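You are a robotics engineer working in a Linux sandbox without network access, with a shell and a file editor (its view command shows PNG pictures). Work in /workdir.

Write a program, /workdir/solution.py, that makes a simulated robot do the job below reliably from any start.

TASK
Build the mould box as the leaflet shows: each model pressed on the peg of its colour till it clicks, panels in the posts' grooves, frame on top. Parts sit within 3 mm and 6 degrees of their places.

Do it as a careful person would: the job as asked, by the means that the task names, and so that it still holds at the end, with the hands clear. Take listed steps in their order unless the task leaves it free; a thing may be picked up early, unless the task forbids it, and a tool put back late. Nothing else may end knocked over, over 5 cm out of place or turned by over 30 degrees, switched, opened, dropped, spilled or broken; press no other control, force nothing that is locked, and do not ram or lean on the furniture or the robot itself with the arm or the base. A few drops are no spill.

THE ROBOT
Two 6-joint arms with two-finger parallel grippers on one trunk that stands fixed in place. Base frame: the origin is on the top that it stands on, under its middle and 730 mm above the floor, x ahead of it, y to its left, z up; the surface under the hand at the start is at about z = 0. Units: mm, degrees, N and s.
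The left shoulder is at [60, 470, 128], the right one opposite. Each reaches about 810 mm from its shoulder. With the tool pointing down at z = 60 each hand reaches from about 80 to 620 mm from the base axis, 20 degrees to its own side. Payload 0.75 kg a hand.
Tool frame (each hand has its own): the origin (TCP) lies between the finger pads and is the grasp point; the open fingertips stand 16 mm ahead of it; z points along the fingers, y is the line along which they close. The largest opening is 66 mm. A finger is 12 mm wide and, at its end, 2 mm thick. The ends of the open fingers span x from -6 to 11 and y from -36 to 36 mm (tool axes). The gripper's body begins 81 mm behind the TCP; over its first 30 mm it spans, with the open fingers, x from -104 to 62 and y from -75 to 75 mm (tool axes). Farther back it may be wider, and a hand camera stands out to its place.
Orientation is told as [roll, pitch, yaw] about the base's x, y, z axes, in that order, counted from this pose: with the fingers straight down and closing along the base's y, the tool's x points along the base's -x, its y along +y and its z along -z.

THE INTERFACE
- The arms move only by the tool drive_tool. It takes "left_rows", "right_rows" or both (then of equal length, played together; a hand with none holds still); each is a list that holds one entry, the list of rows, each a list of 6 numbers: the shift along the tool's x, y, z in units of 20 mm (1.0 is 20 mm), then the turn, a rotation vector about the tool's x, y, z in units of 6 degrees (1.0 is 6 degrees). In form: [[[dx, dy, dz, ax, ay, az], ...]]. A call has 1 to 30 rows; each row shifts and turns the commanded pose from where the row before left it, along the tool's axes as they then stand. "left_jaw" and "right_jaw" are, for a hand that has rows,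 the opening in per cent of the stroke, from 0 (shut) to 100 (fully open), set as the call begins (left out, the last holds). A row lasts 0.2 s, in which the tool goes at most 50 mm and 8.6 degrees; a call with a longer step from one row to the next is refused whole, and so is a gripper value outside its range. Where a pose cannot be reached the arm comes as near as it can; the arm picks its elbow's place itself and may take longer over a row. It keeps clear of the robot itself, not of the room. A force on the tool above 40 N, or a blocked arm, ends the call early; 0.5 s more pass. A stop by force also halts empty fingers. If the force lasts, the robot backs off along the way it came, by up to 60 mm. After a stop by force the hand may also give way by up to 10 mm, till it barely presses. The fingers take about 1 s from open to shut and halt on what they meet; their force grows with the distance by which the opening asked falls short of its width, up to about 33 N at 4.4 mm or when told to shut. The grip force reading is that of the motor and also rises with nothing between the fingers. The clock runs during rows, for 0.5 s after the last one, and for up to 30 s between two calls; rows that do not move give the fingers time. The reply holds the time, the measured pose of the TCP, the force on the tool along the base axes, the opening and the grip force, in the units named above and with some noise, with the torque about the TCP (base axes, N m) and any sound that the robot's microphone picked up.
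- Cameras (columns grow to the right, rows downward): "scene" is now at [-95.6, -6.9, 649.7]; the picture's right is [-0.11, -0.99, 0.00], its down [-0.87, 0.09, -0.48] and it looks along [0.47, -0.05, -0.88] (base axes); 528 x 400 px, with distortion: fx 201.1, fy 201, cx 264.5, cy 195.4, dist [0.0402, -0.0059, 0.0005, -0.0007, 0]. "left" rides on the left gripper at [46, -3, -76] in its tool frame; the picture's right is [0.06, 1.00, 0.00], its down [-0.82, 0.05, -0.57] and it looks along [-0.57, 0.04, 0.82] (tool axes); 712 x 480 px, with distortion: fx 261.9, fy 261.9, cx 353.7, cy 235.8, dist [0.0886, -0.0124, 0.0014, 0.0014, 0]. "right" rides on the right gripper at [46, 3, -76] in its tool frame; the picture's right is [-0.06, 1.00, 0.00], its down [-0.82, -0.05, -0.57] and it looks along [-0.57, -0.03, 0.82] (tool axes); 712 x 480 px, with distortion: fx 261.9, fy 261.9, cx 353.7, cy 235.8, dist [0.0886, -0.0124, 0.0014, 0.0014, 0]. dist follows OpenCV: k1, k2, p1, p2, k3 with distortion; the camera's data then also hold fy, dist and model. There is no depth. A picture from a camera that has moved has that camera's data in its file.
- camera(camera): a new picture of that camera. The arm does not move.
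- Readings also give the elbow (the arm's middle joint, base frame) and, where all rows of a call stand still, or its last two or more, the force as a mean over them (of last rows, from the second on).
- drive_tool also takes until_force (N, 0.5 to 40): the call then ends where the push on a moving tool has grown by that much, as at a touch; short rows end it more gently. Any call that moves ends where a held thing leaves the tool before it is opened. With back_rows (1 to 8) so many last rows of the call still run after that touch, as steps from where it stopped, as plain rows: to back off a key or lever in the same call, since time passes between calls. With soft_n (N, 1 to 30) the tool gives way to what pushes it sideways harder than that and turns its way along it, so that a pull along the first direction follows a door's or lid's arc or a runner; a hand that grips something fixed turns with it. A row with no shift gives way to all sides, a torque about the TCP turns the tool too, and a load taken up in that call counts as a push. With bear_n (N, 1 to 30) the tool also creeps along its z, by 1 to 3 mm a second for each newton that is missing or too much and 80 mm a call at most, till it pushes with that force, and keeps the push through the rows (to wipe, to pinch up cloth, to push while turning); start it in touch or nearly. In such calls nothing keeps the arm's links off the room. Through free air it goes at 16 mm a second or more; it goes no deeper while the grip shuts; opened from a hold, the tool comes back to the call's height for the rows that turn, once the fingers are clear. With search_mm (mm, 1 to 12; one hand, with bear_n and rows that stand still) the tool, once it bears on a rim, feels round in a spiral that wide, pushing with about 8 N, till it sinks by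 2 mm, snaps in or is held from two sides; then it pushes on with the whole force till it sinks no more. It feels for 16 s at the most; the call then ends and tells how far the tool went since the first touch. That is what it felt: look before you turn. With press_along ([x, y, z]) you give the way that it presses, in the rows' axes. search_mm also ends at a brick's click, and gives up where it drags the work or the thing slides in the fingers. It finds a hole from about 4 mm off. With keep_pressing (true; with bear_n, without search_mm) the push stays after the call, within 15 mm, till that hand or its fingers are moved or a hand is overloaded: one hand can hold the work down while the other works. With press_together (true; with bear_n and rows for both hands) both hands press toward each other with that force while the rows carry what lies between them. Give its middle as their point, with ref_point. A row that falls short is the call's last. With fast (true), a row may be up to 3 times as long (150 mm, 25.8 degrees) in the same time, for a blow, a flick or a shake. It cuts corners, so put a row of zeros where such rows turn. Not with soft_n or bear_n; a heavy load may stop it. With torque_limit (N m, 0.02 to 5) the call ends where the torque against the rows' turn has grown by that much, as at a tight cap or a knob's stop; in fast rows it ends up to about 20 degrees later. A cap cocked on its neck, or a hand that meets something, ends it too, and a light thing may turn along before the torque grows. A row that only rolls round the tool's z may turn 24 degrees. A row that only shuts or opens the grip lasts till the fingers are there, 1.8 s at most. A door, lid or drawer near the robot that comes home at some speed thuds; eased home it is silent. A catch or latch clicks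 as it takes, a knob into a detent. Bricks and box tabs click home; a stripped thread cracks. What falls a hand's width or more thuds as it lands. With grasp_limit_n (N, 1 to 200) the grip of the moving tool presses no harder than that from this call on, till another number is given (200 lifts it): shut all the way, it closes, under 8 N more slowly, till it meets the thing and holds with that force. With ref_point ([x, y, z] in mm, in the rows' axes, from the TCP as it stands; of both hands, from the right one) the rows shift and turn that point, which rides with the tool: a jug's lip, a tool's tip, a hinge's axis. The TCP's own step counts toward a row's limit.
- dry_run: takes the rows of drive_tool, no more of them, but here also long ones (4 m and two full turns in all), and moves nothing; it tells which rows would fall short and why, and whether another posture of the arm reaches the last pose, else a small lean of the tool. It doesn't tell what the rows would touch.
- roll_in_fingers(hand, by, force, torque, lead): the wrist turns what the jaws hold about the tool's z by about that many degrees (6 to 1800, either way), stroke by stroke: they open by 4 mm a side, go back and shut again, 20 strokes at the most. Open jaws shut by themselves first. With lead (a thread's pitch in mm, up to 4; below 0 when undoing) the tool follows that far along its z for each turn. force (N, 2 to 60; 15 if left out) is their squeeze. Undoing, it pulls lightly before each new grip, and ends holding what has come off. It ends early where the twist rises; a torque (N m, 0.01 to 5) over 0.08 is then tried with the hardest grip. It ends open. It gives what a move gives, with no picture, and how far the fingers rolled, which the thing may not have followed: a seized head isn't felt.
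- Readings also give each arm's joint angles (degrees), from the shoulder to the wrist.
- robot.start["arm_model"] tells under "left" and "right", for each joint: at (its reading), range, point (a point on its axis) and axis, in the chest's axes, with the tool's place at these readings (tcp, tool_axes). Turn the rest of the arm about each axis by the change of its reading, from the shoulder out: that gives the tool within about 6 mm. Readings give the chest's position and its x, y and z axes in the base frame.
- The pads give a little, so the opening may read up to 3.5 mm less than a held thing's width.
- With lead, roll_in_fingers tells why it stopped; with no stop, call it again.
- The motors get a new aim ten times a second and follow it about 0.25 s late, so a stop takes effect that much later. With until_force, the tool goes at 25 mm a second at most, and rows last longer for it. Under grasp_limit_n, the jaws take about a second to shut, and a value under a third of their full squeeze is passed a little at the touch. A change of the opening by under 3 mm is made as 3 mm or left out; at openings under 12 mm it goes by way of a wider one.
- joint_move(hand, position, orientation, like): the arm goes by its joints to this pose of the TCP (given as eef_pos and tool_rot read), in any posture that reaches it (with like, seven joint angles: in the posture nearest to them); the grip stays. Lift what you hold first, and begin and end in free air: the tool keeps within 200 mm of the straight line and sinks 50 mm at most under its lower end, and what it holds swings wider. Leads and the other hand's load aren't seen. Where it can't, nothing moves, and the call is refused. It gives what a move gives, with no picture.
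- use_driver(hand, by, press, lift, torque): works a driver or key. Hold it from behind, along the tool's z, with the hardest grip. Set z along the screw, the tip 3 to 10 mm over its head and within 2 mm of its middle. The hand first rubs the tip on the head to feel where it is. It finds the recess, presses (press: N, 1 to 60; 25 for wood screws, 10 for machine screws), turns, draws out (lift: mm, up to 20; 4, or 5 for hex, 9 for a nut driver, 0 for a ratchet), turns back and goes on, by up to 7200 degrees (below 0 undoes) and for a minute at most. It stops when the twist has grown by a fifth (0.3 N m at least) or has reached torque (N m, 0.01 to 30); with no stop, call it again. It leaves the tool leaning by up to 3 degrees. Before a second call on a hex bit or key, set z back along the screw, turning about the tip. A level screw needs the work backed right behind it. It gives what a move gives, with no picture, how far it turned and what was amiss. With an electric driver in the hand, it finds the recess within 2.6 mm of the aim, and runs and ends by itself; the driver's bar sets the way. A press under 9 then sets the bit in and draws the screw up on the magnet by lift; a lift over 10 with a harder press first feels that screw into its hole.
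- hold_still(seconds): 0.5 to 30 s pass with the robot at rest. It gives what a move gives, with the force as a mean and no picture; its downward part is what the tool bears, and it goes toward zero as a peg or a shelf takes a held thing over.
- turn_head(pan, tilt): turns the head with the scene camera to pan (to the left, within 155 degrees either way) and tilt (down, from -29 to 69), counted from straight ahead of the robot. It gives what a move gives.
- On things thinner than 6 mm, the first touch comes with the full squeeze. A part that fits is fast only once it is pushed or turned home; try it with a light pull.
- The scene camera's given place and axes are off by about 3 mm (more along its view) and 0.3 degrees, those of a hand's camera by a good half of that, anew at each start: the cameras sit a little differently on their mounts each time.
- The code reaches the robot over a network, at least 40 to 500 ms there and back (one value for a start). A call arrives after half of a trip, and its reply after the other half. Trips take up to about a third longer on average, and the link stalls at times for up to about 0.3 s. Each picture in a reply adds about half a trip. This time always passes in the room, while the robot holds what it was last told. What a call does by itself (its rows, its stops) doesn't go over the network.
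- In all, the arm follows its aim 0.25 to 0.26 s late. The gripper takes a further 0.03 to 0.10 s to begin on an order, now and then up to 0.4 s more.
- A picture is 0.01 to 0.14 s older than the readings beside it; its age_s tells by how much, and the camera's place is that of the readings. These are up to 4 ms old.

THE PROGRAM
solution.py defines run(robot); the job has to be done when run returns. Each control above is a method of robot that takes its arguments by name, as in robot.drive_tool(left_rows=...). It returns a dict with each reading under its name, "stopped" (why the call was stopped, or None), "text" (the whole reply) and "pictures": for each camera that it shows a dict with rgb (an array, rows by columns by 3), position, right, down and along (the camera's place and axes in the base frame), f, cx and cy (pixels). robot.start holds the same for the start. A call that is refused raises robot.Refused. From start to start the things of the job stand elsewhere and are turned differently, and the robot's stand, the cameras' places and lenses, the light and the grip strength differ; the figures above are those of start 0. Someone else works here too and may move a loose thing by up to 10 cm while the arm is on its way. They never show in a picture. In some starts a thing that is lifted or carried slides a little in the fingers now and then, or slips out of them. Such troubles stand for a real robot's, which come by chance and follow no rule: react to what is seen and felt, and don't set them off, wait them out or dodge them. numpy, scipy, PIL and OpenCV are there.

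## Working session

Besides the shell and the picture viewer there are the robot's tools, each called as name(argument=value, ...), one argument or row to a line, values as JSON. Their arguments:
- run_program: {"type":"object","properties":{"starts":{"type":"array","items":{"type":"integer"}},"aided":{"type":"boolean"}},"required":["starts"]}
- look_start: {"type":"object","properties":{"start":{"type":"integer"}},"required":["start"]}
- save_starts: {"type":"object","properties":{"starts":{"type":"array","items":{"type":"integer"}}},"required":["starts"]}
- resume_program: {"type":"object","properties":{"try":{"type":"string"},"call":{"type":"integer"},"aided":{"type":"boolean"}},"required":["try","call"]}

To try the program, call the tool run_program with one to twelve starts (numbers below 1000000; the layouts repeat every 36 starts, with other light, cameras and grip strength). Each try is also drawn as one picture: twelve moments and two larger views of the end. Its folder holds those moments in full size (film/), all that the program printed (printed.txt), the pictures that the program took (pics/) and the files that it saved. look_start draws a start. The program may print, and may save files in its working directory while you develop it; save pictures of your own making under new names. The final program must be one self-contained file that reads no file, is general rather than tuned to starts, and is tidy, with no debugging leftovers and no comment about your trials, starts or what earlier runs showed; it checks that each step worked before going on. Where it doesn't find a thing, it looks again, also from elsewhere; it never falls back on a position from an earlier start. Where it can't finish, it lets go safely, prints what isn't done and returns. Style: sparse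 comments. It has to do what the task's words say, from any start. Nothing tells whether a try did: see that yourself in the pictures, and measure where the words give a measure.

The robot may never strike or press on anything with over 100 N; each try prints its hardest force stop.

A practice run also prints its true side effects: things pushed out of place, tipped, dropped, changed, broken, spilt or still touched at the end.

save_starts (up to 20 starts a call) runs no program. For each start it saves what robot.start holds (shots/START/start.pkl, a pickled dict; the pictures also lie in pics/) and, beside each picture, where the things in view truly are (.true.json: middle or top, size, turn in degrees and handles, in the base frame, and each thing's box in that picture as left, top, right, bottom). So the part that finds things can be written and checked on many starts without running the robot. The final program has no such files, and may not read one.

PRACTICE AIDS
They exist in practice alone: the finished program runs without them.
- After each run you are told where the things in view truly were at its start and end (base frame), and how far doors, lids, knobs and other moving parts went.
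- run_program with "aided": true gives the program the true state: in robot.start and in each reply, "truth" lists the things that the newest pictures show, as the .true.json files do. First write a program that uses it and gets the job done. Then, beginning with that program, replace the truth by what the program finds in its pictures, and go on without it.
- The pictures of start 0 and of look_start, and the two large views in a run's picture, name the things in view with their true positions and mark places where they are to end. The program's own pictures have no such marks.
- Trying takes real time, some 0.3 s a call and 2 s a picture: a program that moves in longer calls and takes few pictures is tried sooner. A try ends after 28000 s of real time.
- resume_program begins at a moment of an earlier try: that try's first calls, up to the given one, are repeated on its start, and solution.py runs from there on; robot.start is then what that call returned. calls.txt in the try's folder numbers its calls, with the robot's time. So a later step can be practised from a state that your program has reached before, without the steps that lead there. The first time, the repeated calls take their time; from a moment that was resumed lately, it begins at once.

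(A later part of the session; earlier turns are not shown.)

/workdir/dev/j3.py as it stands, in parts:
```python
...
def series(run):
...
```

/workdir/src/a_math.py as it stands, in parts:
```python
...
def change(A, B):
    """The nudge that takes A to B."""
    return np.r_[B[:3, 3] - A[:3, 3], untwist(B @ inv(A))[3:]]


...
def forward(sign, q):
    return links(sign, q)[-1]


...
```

```bash
cd /workdir/dev && cat > j4.py <<'E'
from j3 import *
d=series(sys.argv[1])['right']
a,b=int(sys.argv[2]),int(sys.argv[3])
C0=forward(1,d[0,3:9]); T0=forward(1,d[0,9:15])
for r in d[a:b]:
    print(int(r[0]),int(r[1]),'c',r[3:9]-d[0,3:9],'J',(r[15:21]-d[0,15:21]).round(1),'C',change(C0,forward(1,r[3:9])).round(1),'T',change(T0,forward(1,r[9:15])).round(1))
E
python3 j4.py 012_start1 0 112
```

```text
2 30 c [0. 0. 0. 0. 0. 0.] J [0. 0. 0. 0. 0. 0.] C [ 0.  0.  0. -0. -0. -0.] T [0. 0. 0. 0. 0. 0.]
3 1 c [ 0. -0.  0.  0. -0.  0.] J [0. 0. 0. 0. 0. 0.] C [-0.  0. -0. -0.  0. -0.] T [-0.1 -0.  -0.   0.  -0.   0. ]
4 1 c [ 0. -0.  0.  0. -0. -0.] J [0.  0.  0.1 0.  0.  0. ] C [-0. -0. -0. -0.  0.  0.] T [-0.2 -0.1 -0.  -0.   0.   0. ]
5 1 c [ 0. -0.  0.  0. -0.  0.] J [ 0.  -0.1  0.1  0.   0.   0. ] C [-0.  0. -0. -0.  0.  0.] T [-0.3 -0.1  0.1  0.  -0.   0. ]
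6 1 c [ 0. -0.  0.  0. -0.  0.] J [ 0.  -0.1  0.1  0.1  0.   0. ] C [-0. -0. -0. -0.  0. -0.] T [-0.4 -0.2  0.1 -0.   0.   0. ]
7 1 c [ 0. -0.  0.  0. -0.  0.] J [ 0.  -0.1  0.1  0.1  0.   0. ] C [-0. -0. -0. -0.  0. -0.] T [-0.5 -0.2  0.2  0.  -0.   0. ]
8 1 c [ 0. -0.  0.  0. -0.  0.] J [ 0.  -0.1  0.1  0.1  0.   0. ] C [-0. -0. -0. -0.  0. -0.] T [-0.5 -0.3  0.4 -0.  -0.   0. ]
9 1 c [ 0.03  0.04 -0.05 -0.02 -0.02  0.04] J [ 0.  -0.2  0.2  0.1  0.   0. ] C [ 0.   0.3  0.  -0.   0.  -0. ] T [-0.6 -0.3  0.5  0.  -0.   0. ]
10 1 c [ 0.07  0.08 -0.09 -0.04 -0.04  0.08] J [ 0.1 -0.2  0.2  0.1 -0.1  0.1] C [ 0.   0.6  0.  -0.   0.  -0. ] T [-1.2 -0.1  0.7  0.1  0.1 -0. ]
11 1 c [ 0.1   0.12 -0.14 -0.06 -0.06  0.12] J [ 0.1 -0.2  0.2  0.1 -0.1  0.1] C [ 0.   0.9  0.   0.   0.  -0. ] T [-1.3 -0.1  0.9  0.1  0.1 -0. ]
12 1 c [ 0.14  0.16 -0.19 -0.07 -0.08  0.16] J [ 0.2 -0.2  0.2  0.1 -0.1  0.1] C [ 0.   1.2  0.  -0.   0.  -0. ] T [-1.3 -0.1  1.   0.1  0.1 -0. ]
13 1 c [ 0.17  0.2  -0.24 -0.09 -0.1   0.19] J [ 0.2 -0.2  0.2  0.1 -0.2  0.3] C [ 0.   1.5  0.  -0.   0.   0. ] T [-1.4 -0.   1.2  0.1  0.1 -0.1]
14 1 c [ 0.2   0.24 -0.28 -0.11 -0.12  0.23] J [ 0.2 -0.3  0.2  0.1 -0.2  0.3] C [ 0.   1.8  0.  -0.   0.  -0. ] T [-1.5  0.3  1.5  0.1  0.1 -0. ]
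15 1 c [ 0.24  0.27 -0.33 -0.13 -0.14  0.27] J [ 0.2 -0.3  0.2  0.1 -0.2  0.3] C [ 0.   2.1  0.  -0.   0.  -0. ] T [-1.5  0.3  1.7  0.2  0.1 -0.1]
16 1 c [ 0.27  0.31 -0.38 -0.15 -0.16  0.31] J [ 0.4 -0.3  0.1  0.1 -0.3  0.5] C [ 0.   2.4  0.  -0.   0.  -0. ] T [-2.7  1.5  2.1  0.2  0.1 -0.1]
17 1 c [ 0.31  0.35 -0.43 -0.17 -0.18  0.35] J [ 0.4 -0.3  0.1  0.1 -0.3  0.5] C [ 0.   2.7  0.  -0.   0.   0. ] T [-2.7  1.6  2.3  0.2  0.1 -0. ]
18 1 c [ 0.34  0.39 -0.47 -0.19 -0.2   0.39] J [ 0.4 -0.3  0.1  0.1 -0.3  0.5] C [ 0.  3.  0. -0.  0.  0.] T [-2.7  1.6  2.4  0.2  0.1 -0. ]
19 1 c [ 0.37  0.43 -0.52 -0.21 -0.22  0.43] J [ 0.6 -0.3  0.1 -0.1 -0.3  0.8] C [ 0.   3.3  0.  -0.   0.   0. ] T [-3.7  1.8  2.3  0.2  0.2 -0.1]
20 1 c [ 0.41  0.47 -0.57 -0.23 -0.24  0.47] J [ 0.6 -0.3  0.1 -0.1 -0.3  0.8] C [ 0.   3.6  0.  -0.   0.   0. ] T [-3.7  2.   2.6  0.2  0.2 -0. ]
21 1 c [ 0.44  0.51 -0.62 -0.24 -0.26  0.51] J [ 0.6 -0.4  0.1 -0.1 -0.4  0.8] C [ 0.   3.9  0.  -0.   0.  -0. ] T [-3.8  2.1  2.9  0.2  0.2 -0. ]
22 1 c [ 0.47  0.55 -0.67 -0.26 -0.28  0.54] J [ 0.6 -0.4  0.  -0.1 -0.4  0.8] C [ 0.   4.2  0.  -0.   0.  -0. ] T [-3.7  2.1  3.1  0.2  0.1 -0.1]
23 1 c [ 0.51  0.59 -0.71 -0.28 -0.3   0.58] J [ 0.6 -0.4  0.  -0.1 -0.4  0.8] C [ 0.   4.5  0.  -0.   0.  -0. ] T [-3.8  2.3  3.4  0.3  0.1 -0.1]
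24 1 c [ 0.54  0.63 -0.76 -0.3  -0.31  0.62] J [ 0.6 -0.4  0.  -0.1 -0.4  0.9] C [ 0.   4.8  0.  -0.   0.   0. ] T [-3.7  2.5  3.4  0.3  0.1 -0.1]
25 4 c [ 0.58  0.67 -0.81 -0.32 -0.33  0.66] J [ 0.7 -0.4 -0.1 -0.1 -0.4  0.9] C [ 0.   5.1  0.  -0.   0.  -0. ] T [-3.6  2.6  3.9  0.3  0.  -0.1]
26 4 c [ 0.61  0.71 -0.86 -0.34 -0.35  0.7 ] J [ 0.7 -0.4 -0.1 -0.1 -0.4  0.9] C [ 0.   5.4  0.  -0.   0.  -0. ] T [-3.6  2.7  4.3  0.3 -0.1 -0.1]
27 4 c [ 0.64  0.75 -0.91 -0.36 -0.37  0.74] J [ 0.8 -0.4 -0.1 -0.2 -0.5  1.1] C [ 0.   5.7  0.  -0.   0.   0. ] T [-4.4  3.3  4.6  0.4  0.  -0.1]
28 4 c [ 0.68  0.79 -0.95 -0.38 -0.39  0.78] J [ 0.8 -0.5 -0.2 -0.2 -0.5  1.1] C [ 0.  6.  0. -0.  0. -0.] T [-4.4  3.4  5.   0.4 -0.  -0.2]
29 4 c [ 0.71  0.83 -1.   -0.4  -0.41  0.82] J [ 0.9 -0.5 -0.2 -0.2 -0.5  1.1] C [ 0.   6.3  0.  -0.   0.   0. ] T [-4.2  3.6  5.5  0.4 -0.  -0.1]
30 4 c [ 0.74  0.87 -1.05 -0.42 -0.43  0.86] J [ 0.9 -0.5 -0.2 -0.2 -0.5  1.1] C [ 0.   6.6  0.  -0.   0.   0. ] T [-4.1  3.8  5.8  0.4 -0.1 -0.1]
31 4 c [ 0.78  0.91 -1.1  -0.44 -0.45  0.9 ] J [ 0.9 -0.5 -0.3 -0.3 -0.5  1.3] C [0.  6.9 0.  0.  0.  0. ] T [-4.2  4.   6.1  0.4 -0.1 -0.1]
32 4 c [ 0.81  0.95 -1.15 -0.46 -0.47  0.94] J [ 0.9 -0.5 -0.3 -0.3 -0.5  1.3] C [ 0.   7.2  0.  -0.   0.   0. ] T [-4.2  4.2  6.5  0.5 -0.1 -0.2]
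33 4 c [ 0.84  0.99 -1.2  -0.48 -0.48  0.97] J [ 0.9 -0.5 -0.4 -0.3 -0.6  1.3] C [ 0.   7.5  0.  -0.   0.   0. ] T [-4.3  4.4  6.7  0.5 -0.1 -0.1]
34 4 c [ 0.87  1.02 -1.24 -0.5  -0.5   1.01] J [ 0.9 -0.5 -0.4 -0.3 -0.6  1.3] C [ 0.   7.8  0.  -0.   0.   0. ] T [-4.2  4.6  7.   0.6 -0.2 -0.2]
35 4 c [ 0.91  1.06 -1.29 -0.52 -0.52  1.05] J [ 1.  -0.5 -0.4 -0.3 -0.6  1.3] C [ 0.   8.1  0.  -0.   0.   0. ] T [-4.5  4.8  7.4  0.6 -0.3 -0.2]
36 4 c [ 0.94  1.1  -1.34 -0.53 -0.54  1.09] J [ 1.  -0.5 -0.6 -0.4 -0.6  1.4] C [ 0.   8.4  0.  -0.   0.   0. ] T [-4.4  5.3  8.1  0.7 -0.2 -0.2]
37 4 c [ 0.97  1.14 -1.39 -0.55 -0.56  1.13] J [ 1.1 -0.5 -0.6 -0.4 -0.6  1.4] C [ 0.   8.7  0.  -0.   0.   0. ] T [-4.3  5.6  8.6  0.7 -0.3 -0.1]
38 4 c [ 1.01  1.18 -1.44 -0.57 -0.58  1.17] J [ 1.1 -0.5 -0.7 -0.4 -0.7  1.4] C [ 0.  9.  0. -0.  0.  0.] T [-4.1  5.6  8.8  0.8 -0.4 -0.1]
39 4 c [ 1.04  1.22 -1.49 -0.59 -0.6   1.21] J [ 1.1 -0.5 -0.7 -0.4 -0.7  1.4] C [ 0.   9.3  0.  -0.   0.   0. ] T [-4.   5.8  9.1  0.8 -0.4 -0.2]
40 4 c [ 1.07  1.26 -1.54 -0.61 -0.61  1.25] J [ 1.1 -0.5 -0.8 -0.5 -0.7  1.6] C [ 0.   9.6  0.  -0.   0.  -0. ] T [-4.1  6.   9.2  0.7 -0.4 -0.2]
41 4 c [ 1.04  1.3  -1.58 -0.57 -0.51  1.14] J [ 1.2 -0.5 -0.8 -0.5 -0.7  1.6] C [ 0.   9.6  0.  -0.   0.   0.1] T [-4.   6.4  9.5  0.8 -0.4 -0.2]
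42 4 c [ 1.01  1.33 -1.62 -0.52 -0.41  1.03] J [ 1.2 -0.5 -0.9 -0.5 -0.7  1.6] C [ 0.   9.6  0.  -0.   0.   0.2] T [-4.   6.6  9.7  0.8 -0.4 -0.2]
43 4 c [ 0.98  1.36 -1.66 -0.48 -0.31  0.92] J [ 1.2 -0.5 -0.9 -0.5 -0.7  1.6] C [ 0.   9.6  0.  -0.   0.   0.3] T [-3.9  6.7  9.8  0.8 -0.4 -0.2]
44 4 c [ 0.94  1.4  -1.7  -0.43 -0.2   0.81] J [ 1.2 -0.4 -0.9 -0.4 -0.7  1. ] C [0.  9.6 0.  0.  0.  0.4] T [-4.2  6.8 10.3  0.8 -0.9  0.3]
45 4 c [ 0.91  1.43 -1.74 -0.39 -0.1   0.7 ] J [ 1.2 -0.4 -0.9 -0.4 -0.6  1. ] C [0.  9.6 0.  0.  0.  0.5] T [-4.2  6.8 10.4  0.9 -0.8  0.3]
46 4 c [ 0.88  1.47 -1.79 -0.35 -0.    0.59] J [ 1.2 -0.4 -1.  -0.4 -0.6  0.9] C [0.  9.6 0.  0.  0.  0.6] T [-4.2  6.9 10.5  0.9 -0.8  0.3]
47 4 c [ 0.85  1.5  -1.83 -0.31  0.1   0.49] J [ 1.2 -0.4 -1.  -0.4 -0.6  0.9] C [0.  9.6 0.  0.  0.  0.7] T [-4.2  6.9 10.5  0.9 -0.8  0.3]
48 4 c [ 0.82  1.53 -1.87 -0.26  0.2   0.38] J [ 1.2 -0.4 -1.  -0.4 -0.6  0.9] C [0.  9.6 0.  0.  0.  0.8] T [-4.2  6.9 10.6  0.9 -0.8  0.3]
49 4 c [ 0.79  1.57 -1.91 -0.22  0.31  0.27] J [ 1.1 -0.4 -1.1 -0.4  0.   0.9] C [0.  9.6 0.  0.  0.  0.9] T [-5.4  6.5 10.5  0.8 -0.7  0.7]
50 4 c [ 0.75  1.6  -1.96 -0.18  0.41  0.16] J [ 1.1 -0.4 -1.2 -0.4  0.   0.9] C [0.  9.6 0.  0.  0.  1. ] T [-5.2  6.6 10.8  0.8 -0.7  0.7]
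51 4 c [ 0.72  1.64 -2.   -0.14  0.51  0.06] J [ 1.1 -0.4 -1.2 -0.4  0.   0.9] C [0.  9.6 0.  0.  0.  1.1] T [-5.   6.6 10.9  0.8 -0.7  0.7]
52 4 c [ 0.69  1.67 -2.04 -0.1   0.61 -0.05] J [ 1.  -0.4 -1.2  0.   0.5  0.1] C [0.  9.6 0.  0.  0.  1.2] T [-5.6  6.6 11.6  1.  -0.8  1.3]
53 4 c [ 0.69  1.67 -2.04  0.02  0.61 -0.05] J [ 0.9 -0.4 -1.3  0.   0.5  0.1] C [-0.1  9.8  0.2  0.1  0.1  1.2] T [-5.4  6.7 11.8  1.  -0.8  1.3]
54 4 c [ 0.69  1.67 -2.04  0.14  0.61 -0.05] J [ 0.9 -0.3 -1.4  0.   0.5  0.1] C [-0.2  9.9  0.5  0.2  0.2  1.1] T [-5.2  6.8 12.1  1.  -0.8  1.3]
55 4 c [ 0.69  1.66 -2.03  0.26  0.61 -0.05] J [ 0.9 -0.3 -1.4  0.   0.5  0.3] C [-0.3 10.1  0.7  0.2  0.3  1.1] T [-5.2  7.  12.3  1.1 -0.7  1.1]
56 4 c [ 0.69  1.66 -2.03  0.38  0.61 -0.05] J [ 1.  -0.3 -1.4  0.1  0.5  0.6] C [-0.4 10.3  0.9  0.3  0.3  1.1] T [-5.3  7.3 12.6  1.1 -0.4  0.9]
57 4 c [ 0.69  1.66 -2.03  0.5   0.62 -0.04] J [ 1.  -0.3 -1.5  0.1  0.5  0.6] C [-0.5 10.4  1.1  0.4  0.4  1. ] T [-5.3  7.4 12.6  1.1 -0.4  1. ]
58 4 c [ 0.69  1.66 -2.03  0.62  0.62 -0.04] J [ 1.  -0.3 -1.5  0.1  0.5  0.6] C [-0.7 10.6  1.4  0.5  0.5  1. ] T [-5.3  7.5 12.7  1.1 -0.4  1. ]
59 4 c [ 0.69  1.65 -2.03  0.74  0.62 -0.04] J [ 1.  -0.3 -1.5  0.1  0.5  0.6] C [-0.8 10.7  1.6  0.6  0.6  1. ] T [-5.4  7.7 12.8  1.1 -0.4  1. ]
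60 4 c [ 0.69  1.65 -2.02  0.86  0.62 -0.04] J [ 1.  -0.3 -1.6  0.4  0.6  0.6] C [-0.9 10.9  1.8  0.6  0.7  1. ] T [-5.9  8.1 13.3  1.3 -0.2  1.1]
61 4 c [ 0.69  1.65 -2.02  0.98  0.62 -0.04] J [ 1.  -0.2 -1.6  0.4  0.6  0.6] C [-1.  11.1  2.1  0.7  0.8  0.9] T [-5.8  8.3 13.4  1.3 -0.2  1.1]
62 4 c [ 0.69  1.64 -2.02  1.1   0.62 -0.04] J [ 1.  -0.2 -1.6  0.4  0.6  0.6] C [-1.1 11.2  2.3  0.8  0.8  0.9] T [-5.8  8.4 13.5  1.4 -0.1  1.1]
63 4 c [ 0.69  1.64 -2.02  1.22  0.62 -0.04] J [ 1.  -0.2 -1.6  0.6  0.6  0.7] C [-1.2 11.4  2.5  0.9  0.9  0.9] T [-5.8  8.7 13.9  1.5  0.1  0.9]
64 4 c [ 0.69  1.64 -2.02  1.34  0.62 -0.04] J [ 1.  -0.2 -1.6  0.8  0.6  0.7] C [-1.3 11.6  2.8  1.   1.   0.8] T [-5.8  9.  14.2  1.7  0.2  0.8]
65 4 c [ 0.69  1.64 -2.01  1.34  0.74 -0.04] J [ 1.  -0.2 -1.6  0.9  0.5  0.7] C [-1.7 11.5  2.7  0.9  1.1  0.9] T [-5.8  9.  14.1  1.7  0.2  0.8]
66 4 c [ 0.69  1.63 -2.01  1.34  0.86 -0.04] J [ 1.  -0.2 -1.6  0.9  0.5  0.7] C [-2.1 11.4  2.6  0.9  1.1  1. ] T [-5.8  9.  13.9  1.7  0.2  0.8]
67 4 c [ 0.69  1.63 -2.01  1.34  0.98 -0.04] J [ 1.  -0.2 -1.6  0.9  0.5  0.7] C [-2.5 11.3  2.5  0.9  1.2  1.1] T [-5.9  9.  13.7  1.6  0.2  0.7]
68 4 c [ 0.69  1.63 -2.01  1.34  1.1  -0.04] J [ 1.  -0.2 -1.5  0.9  0.5  0.7] C [-2.9 11.2  2.4  0.8  1.3  1.2] T [-5.9  9.2 13.5  1.6  0.2  0.7]
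69 4 c [ 0.69  1.63 -2.    1.34  1.22 -0.04] J [ 1.  -0.2 -1.5  1.5  1.   0.1] C [-3.3 11.1  2.3  0.8  1.4  1.3] T [-8.   9.6 14.2  1.9  0.6  1.4]
70 4 c [ 0.69  1.62 -2.    1.34  1.34 -0.04] J [ 1.  -0.2 -1.5  1.5  1.   0.1] C [-3.7 11.   2.2  0.7  1.4  1.4] T [-8.   9.5 14.   1.9  0.6  1.3]
71 4 c [ 0.69  1.62 -2.    1.33  1.46 -0.04] J [ 1.  -0.1 -1.5  1.4  1.   0.1] C [-4.1 10.9  2.1  0.7  1.5  1.5] T [-8.   9.5 13.9  1.8  0.5  1.3]
72 4 c [ 0.69  1.62 -2.    1.33  1.58 -0.03] J [ 1.  -0.1 -1.5  1.3  1.4  0.4] C [-4.5 10.8  2.   0.7  1.6  1.6] T [-9.1  9.  13.3  1.6  1.   1.5]
73 4 c [ 0.69  1.61 -2.    1.33  1.7  -0.03] J [ 1.  -0.1 -1.5  1.3  1.4  0.4] C [-4.9 10.6  1.9  0.6  1.6  1.6] T [-9.1  8.9 13.3  1.6  1.   1.5]
74 4 c [ 0.69  1.61 -1.99  1.33  1.82 -0.03] J [ 1.  -0.1 -1.5  1.3  1.4  0.4] C [-5.3 10.5  1.8  0.6  1.7  1.7] T [-9.1  8.9 13.1  1.5  0.9  1.4]
75 4 c [ 0.69  1.61 -1.99  1.33  1.94 -0.03] J [ 1.  -0.1 -1.5  1.1  1.4  0.6] C [-5.7 10.4  1.7  0.5  1.8  1.8] T [-9.1  8.4 12.4  1.3  0.9  1.4]
76 4 c [ 0.69  1.61 -1.99  1.33  2.06 -0.03] J [ 1.  -0.1 -1.5  1.1  1.4  0.6] C [-6.2 10.3  1.7  0.5  1.8  1.9] T [-9.2  8.4 12.3  1.3  1.   1.5]
77 4 c [ 0.69  1.6  -1.99  1.33  2.06  0.09] J [ 1.  -0.1 -1.5  1.   1.5  0.6] C [-6.2 10.3  1.7  0.5  1.9  1.8] T [-9.4  8.4 12.1  1.3  1.   1.5]
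78 4 c [ 0.69  1.6  -1.99  1.33  2.06  0.21] J [ 1.  -0.1 -1.4  1.   1.5  0.6] C [-6.2 10.3  1.7  0.5  2.   1.8] T [-9.2  8.2 12.   1.3  1.   1.5]
79 4 c [ 0.69  1.6  -1.98  1.33  2.06  0.33] J [ 1.  -0.1 -1.4  1.4  1.7  0.6] C [-6.2 10.3  1.7  0.5  2.1  1.7] T [-10.5   8.5  12.1   1.4   1.4   1.6]
80 4 c [ 0.69  1.6  -1.98  1.33  2.06  0.45] J [ 1.  -0.1 -1.4  1.4  1.7  0.6] C [-6.2 10.3  1.7  0.5  2.2  1.6] T [-10.5   8.4  12.    1.4   1.4   1.6]
81 4 c [ 0.69  1.59 -1.98  1.33  2.06  0.57] J [ 1.  -0.1 -1.4  1.4  1.8  0.6] C [-6.2 10.3  1.7  0.5  2.3  1.5] T [-10.5   8.4  12.    1.4   1.4   1.5]
82 4 c [ 0.69  1.59 -1.98  1.33  2.07  0.69] J [ 1.  -0.1 -1.4  1.4  1.8  0.6] C [-6.2 10.3  1.7  0.5  2.4  1.5] T [-10.4   8.3  11.9   1.4   1.4   1.5]
83 4 c [ 0.69  1.59 -1.97  1.33  2.07  0.81] J [ 1.  -0.1 -1.4  1.   1.8  1.6] C [-6.2 10.3  1.7  0.5  2.5  1.4] T [-10.1   7.7  11.3   1.1   2.    1. ]
84 4 c [ 0.69  1.58 -1.97  1.33  2.07  0.93] J [ 1.  -0.1 -1.4  1.   1.8  1.6] C [-6.2 10.3  1.7  0.5  2.6  1.3] T [-10.1   7.8  11.4   1.1   2.    1. ]
85 4 c [ 0.69  1.58 -1.97  1.33  2.07  1.05] J [ 1.  -0.1 -1.5  1.   1.8  1.6] C [-6.2 10.2  1.7  0.5  2.7  1.2] T [-10.1   7.8  11.5   1.1   2.    1.1]
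86 4 c [ 0.69  1.58 -1.97  1.33  2.07  1.17] J [ 1.  -0.1 -1.5  1.   1.8  1.7] C [-6.2 10.2  1.7  0.5  2.8  1.2] T [-10.1   7.9  11.5   1.1   2.1   0.9]
87 4 c [ 0.69  1.58 -1.97  1.33  2.07  1.3 ] J [ 1.  -0.1 -1.5  1.   1.9  1.7] C [-6.3 10.2  1.7  0.5  2.9  1.1] T [-10.1   7.9  11.6   1.1   2.1   0.9]
88 4 c [ 0.69  1.57 -1.96  1.33  2.07  1.42] J [ 1.  -0.1 -1.5  1.   1.9  1.7] C [-6.3 10.2  1.7  0.5  3.   1. ] T [-10.1   7.9  11.7   1.1   2.1   0.9]
89 4 c [ 0.81  1.57 -1.96  1.33  2.07  1.42] J [ 1.  -0.1 -1.5  1.   1.9  1.7] C [-7.1 10.7  1.7  0.5  3.   1.1] T [-10.1   8.   11.7   1.1   2.1   0.9]
90 4 c [ 0.93  1.57 -1.96  1.33  2.07  1.42] J [ 1.  -0.1 -1.5  1.1  1.9  1.7] C [-8.  11.2  1.7  0.5  3.   1.3] T [-10.2   8.   11.7   1.2   2.2   1. ]
91 4 c [ 1.05  1.56 -1.96  1.33  2.07  1.42] J [ 1.2 -0.1 -1.5  1.1  1.8  1.8] C [-8.9 11.7  1.8  0.5  3.   1.4] T [-11.7   9.2  11.5   1.2   2.2   1.1]
92 4 c [ 1.17  1.56 -1.96  1.33  2.07  1.42] J [ 1.3 -0.1 -1.5  1.1  1.8  1.9] C [-9.8 12.1  1.8  0.5  3.   1.5] T [-12.7   9.5  11.7   1.2   2.3   1.2]
93 4 c [ 1.29  1.56 -1.95  1.33  2.07  1.42] J [ 1.3 -0.1 -1.4  1.1  1.8  1.9] C [-10.7  12.6   1.8   0.5   3.    1.6] T [-12.8   9.5  11.6   1.2   2.3   1.2]
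94 4 c [ 1.41  1.56 -1.95  1.32  2.07  1.42] J [ 1.4 -0.1 -1.4  1.3  1.9  1.6] C [-11.6  13.1   1.8   0.5   3.    1.7] T [-14.    9.9  11.8   1.3   2.2   1.5]
95 4 c [ 1.53  1.55 -1.95  1.32  2.07  1.42] J [ 1.5 -0.1 -1.4  1.3  1.9  1.6] C [-12.5  13.6   1.8   0.5   3.    1.9] T [-15.1  10.6  11.7   1.2   2.3   1.7]
96 4 c [ 1.65  1.55 -1.95  1.32  2.07  1.42] J [ 1.7 -0.1 -1.4  1.4  1.9  1.6] C [-13.4  14.1   1.8   0.4   3.    2. ] T [-16.7  11.5  11.6   1.2   2.3   1.8]
97 4 c [ 1.77  1.55 -1.94  1.32  2.07  1.42] J [ 1.8 -0.1 -1.4  1.4  1.9  1.6] C [-14.3  14.5   1.8   0.4   3.    2.1] T [-16.9  11.6  11.4   1.2   2.3   1.8]
98 4 c [ 1.89  1.55 -1.94  1.32  2.07  1.42] J [ 2.1 -0.1 -1.4  1.3  1.8  2. ] C [-15.2  15.    1.8   0.4   3.    2.2] T [-18.6  12.7  11.4   1.2   2.5   1.8]
99 4 c [ 2.01  1.54 -1.94  1.32  2.07  1.42] J [ 2.1 -0.1 -1.4  1.3  1.7  2. ] C [-16.   15.5   1.8   0.4   3.    2.3] T [-18.9  12.9  11.4   1.2   2.5   1.8]
100 4 c [ 2.13  1.54 -1.94  1.32  2.07  1.42] J [ 2.2 -0.1 -1.4  1.4  1.9  1.9] C [-16.9  15.9   1.8   0.4   3.    2.5] T [-19.8  13.2  11.3   1.3   2.6   2.1]
101 4 c [ 1.92  1.27 -1.61  1.43  2.2   1.18] J [ 2.2 -0.1 -1.4  1.6  2.   1.4] C [-16.9  13.9   1.8   0.4   3.    2.5] T [-20.3  13.4  11.5   1.4   2.4   2.4]
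102 4 c [ 1.7   1.   -1.28  1.54  2.32  0.94] J [ 2.  -0.1 -1.   1.7  2.   1.2] C [-16.9  11.9   1.8   0.4   3.    2.5] T [-20.5  12.    9.5   1.2   2.6   2.4]
103 4 c [ 1.48  0.73 -0.95  1.65  2.45  0.7 ] J [ 1.8 -0.1 -0.6  1.8  2.2  1. ] C [-16.9   9.9   1.8   0.4   3.    2.5] T [-20.    9.8   6.9   0.9   2.8   2.4]
104 4 c [ 1.26  0.47 -0.63  1.76  2.58  0.46] J [ 1.6 -0.1 -0.4  1.8  2.3  0.8] C [-16.9   7.9   1.8   0.4   3.    2.5] T [-19.9   8.3   5.7   0.8   2.9   2.3]
105 4 c [ 1.04  0.2  -0.3   1.86  2.71  0.22] J [ 1.4 -0.1 -0.1  1.9  2.5  0.6] C [-16.9   5.9   1.8   0.4   3.    2.5] T [-19.5   6.6   4.1   0.6   3.1   2.3]
106 4 c [ 0.82 -0.06  0.02  1.96  2.85 -0.02] J [ 1.1 -0.3  0.2  2.1  2.6  0.2] C [-16.9   3.9   1.8   0.4   3.    2.5] T [-19.2   4.6   2.8   0.6   3.1   2.3]
107 4 c [ 0.59 -0.33  0.33  2.06  2.99 -0.26] J [ 0.8 -0.6  0.6  2.2  2.8  0. ] C [-16.9   1.9   1.8   0.4   3.    2.5] T [-18.8   2.4   3.1   0.6   3.1   2.3]
108 4 c [ 0.36 -0.59  0.65  2.16  3.13 -0.49] J [ 0.6 -0.8  0.9  2.2  2.9 -0.2] C [-16.9  -0.1   1.8   0.4   3.    2.5] T [-19.3   0.5   3.2   0.5   3.2   2.4]
109 4 c [ 0.36 -0.59  0.65  2.16  3.13 -0.49] J [ 0.6 -0.9  0.9  2.2  2.9 -0.2] C [-16.9  -0.1   1.8   0.4   3.    2.5] T [-19.4   0.2   3.2   0.6   3.2   2.3]
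110 4 c [ 0.36 -0.59  0.65  2.16  3.13 -0.49] J [ 0.6 -0.9  1.   2.2  3.  -0.2] C [-16.9  -0.1   1.8   0.4   3.    2.5] T [-19.1  -0.4   3.4   0.5   3.3   2.4]
111 4 c [ 0.36 -0.59  0.65  2.16  3.13 -0.49] J [ 0.6 -1.   1.   2.2  3.  -0.2] C [-16.9  -0.1   1.8   0.4   3.    2.5] T [-19.2  -0.5   3.5   0.5   3.3   2.4]
112 4 c [ 0.36 -0.59  0.65  2.16  3.13 -0.49] J [ 0.5 -1.   1.   2.3  3.  -0.2] C [-16.9  -0.1   1.8   0.4   3.    2.5] T [-19.2  -0.7   3.7   0.5   3.3   2.4]
```

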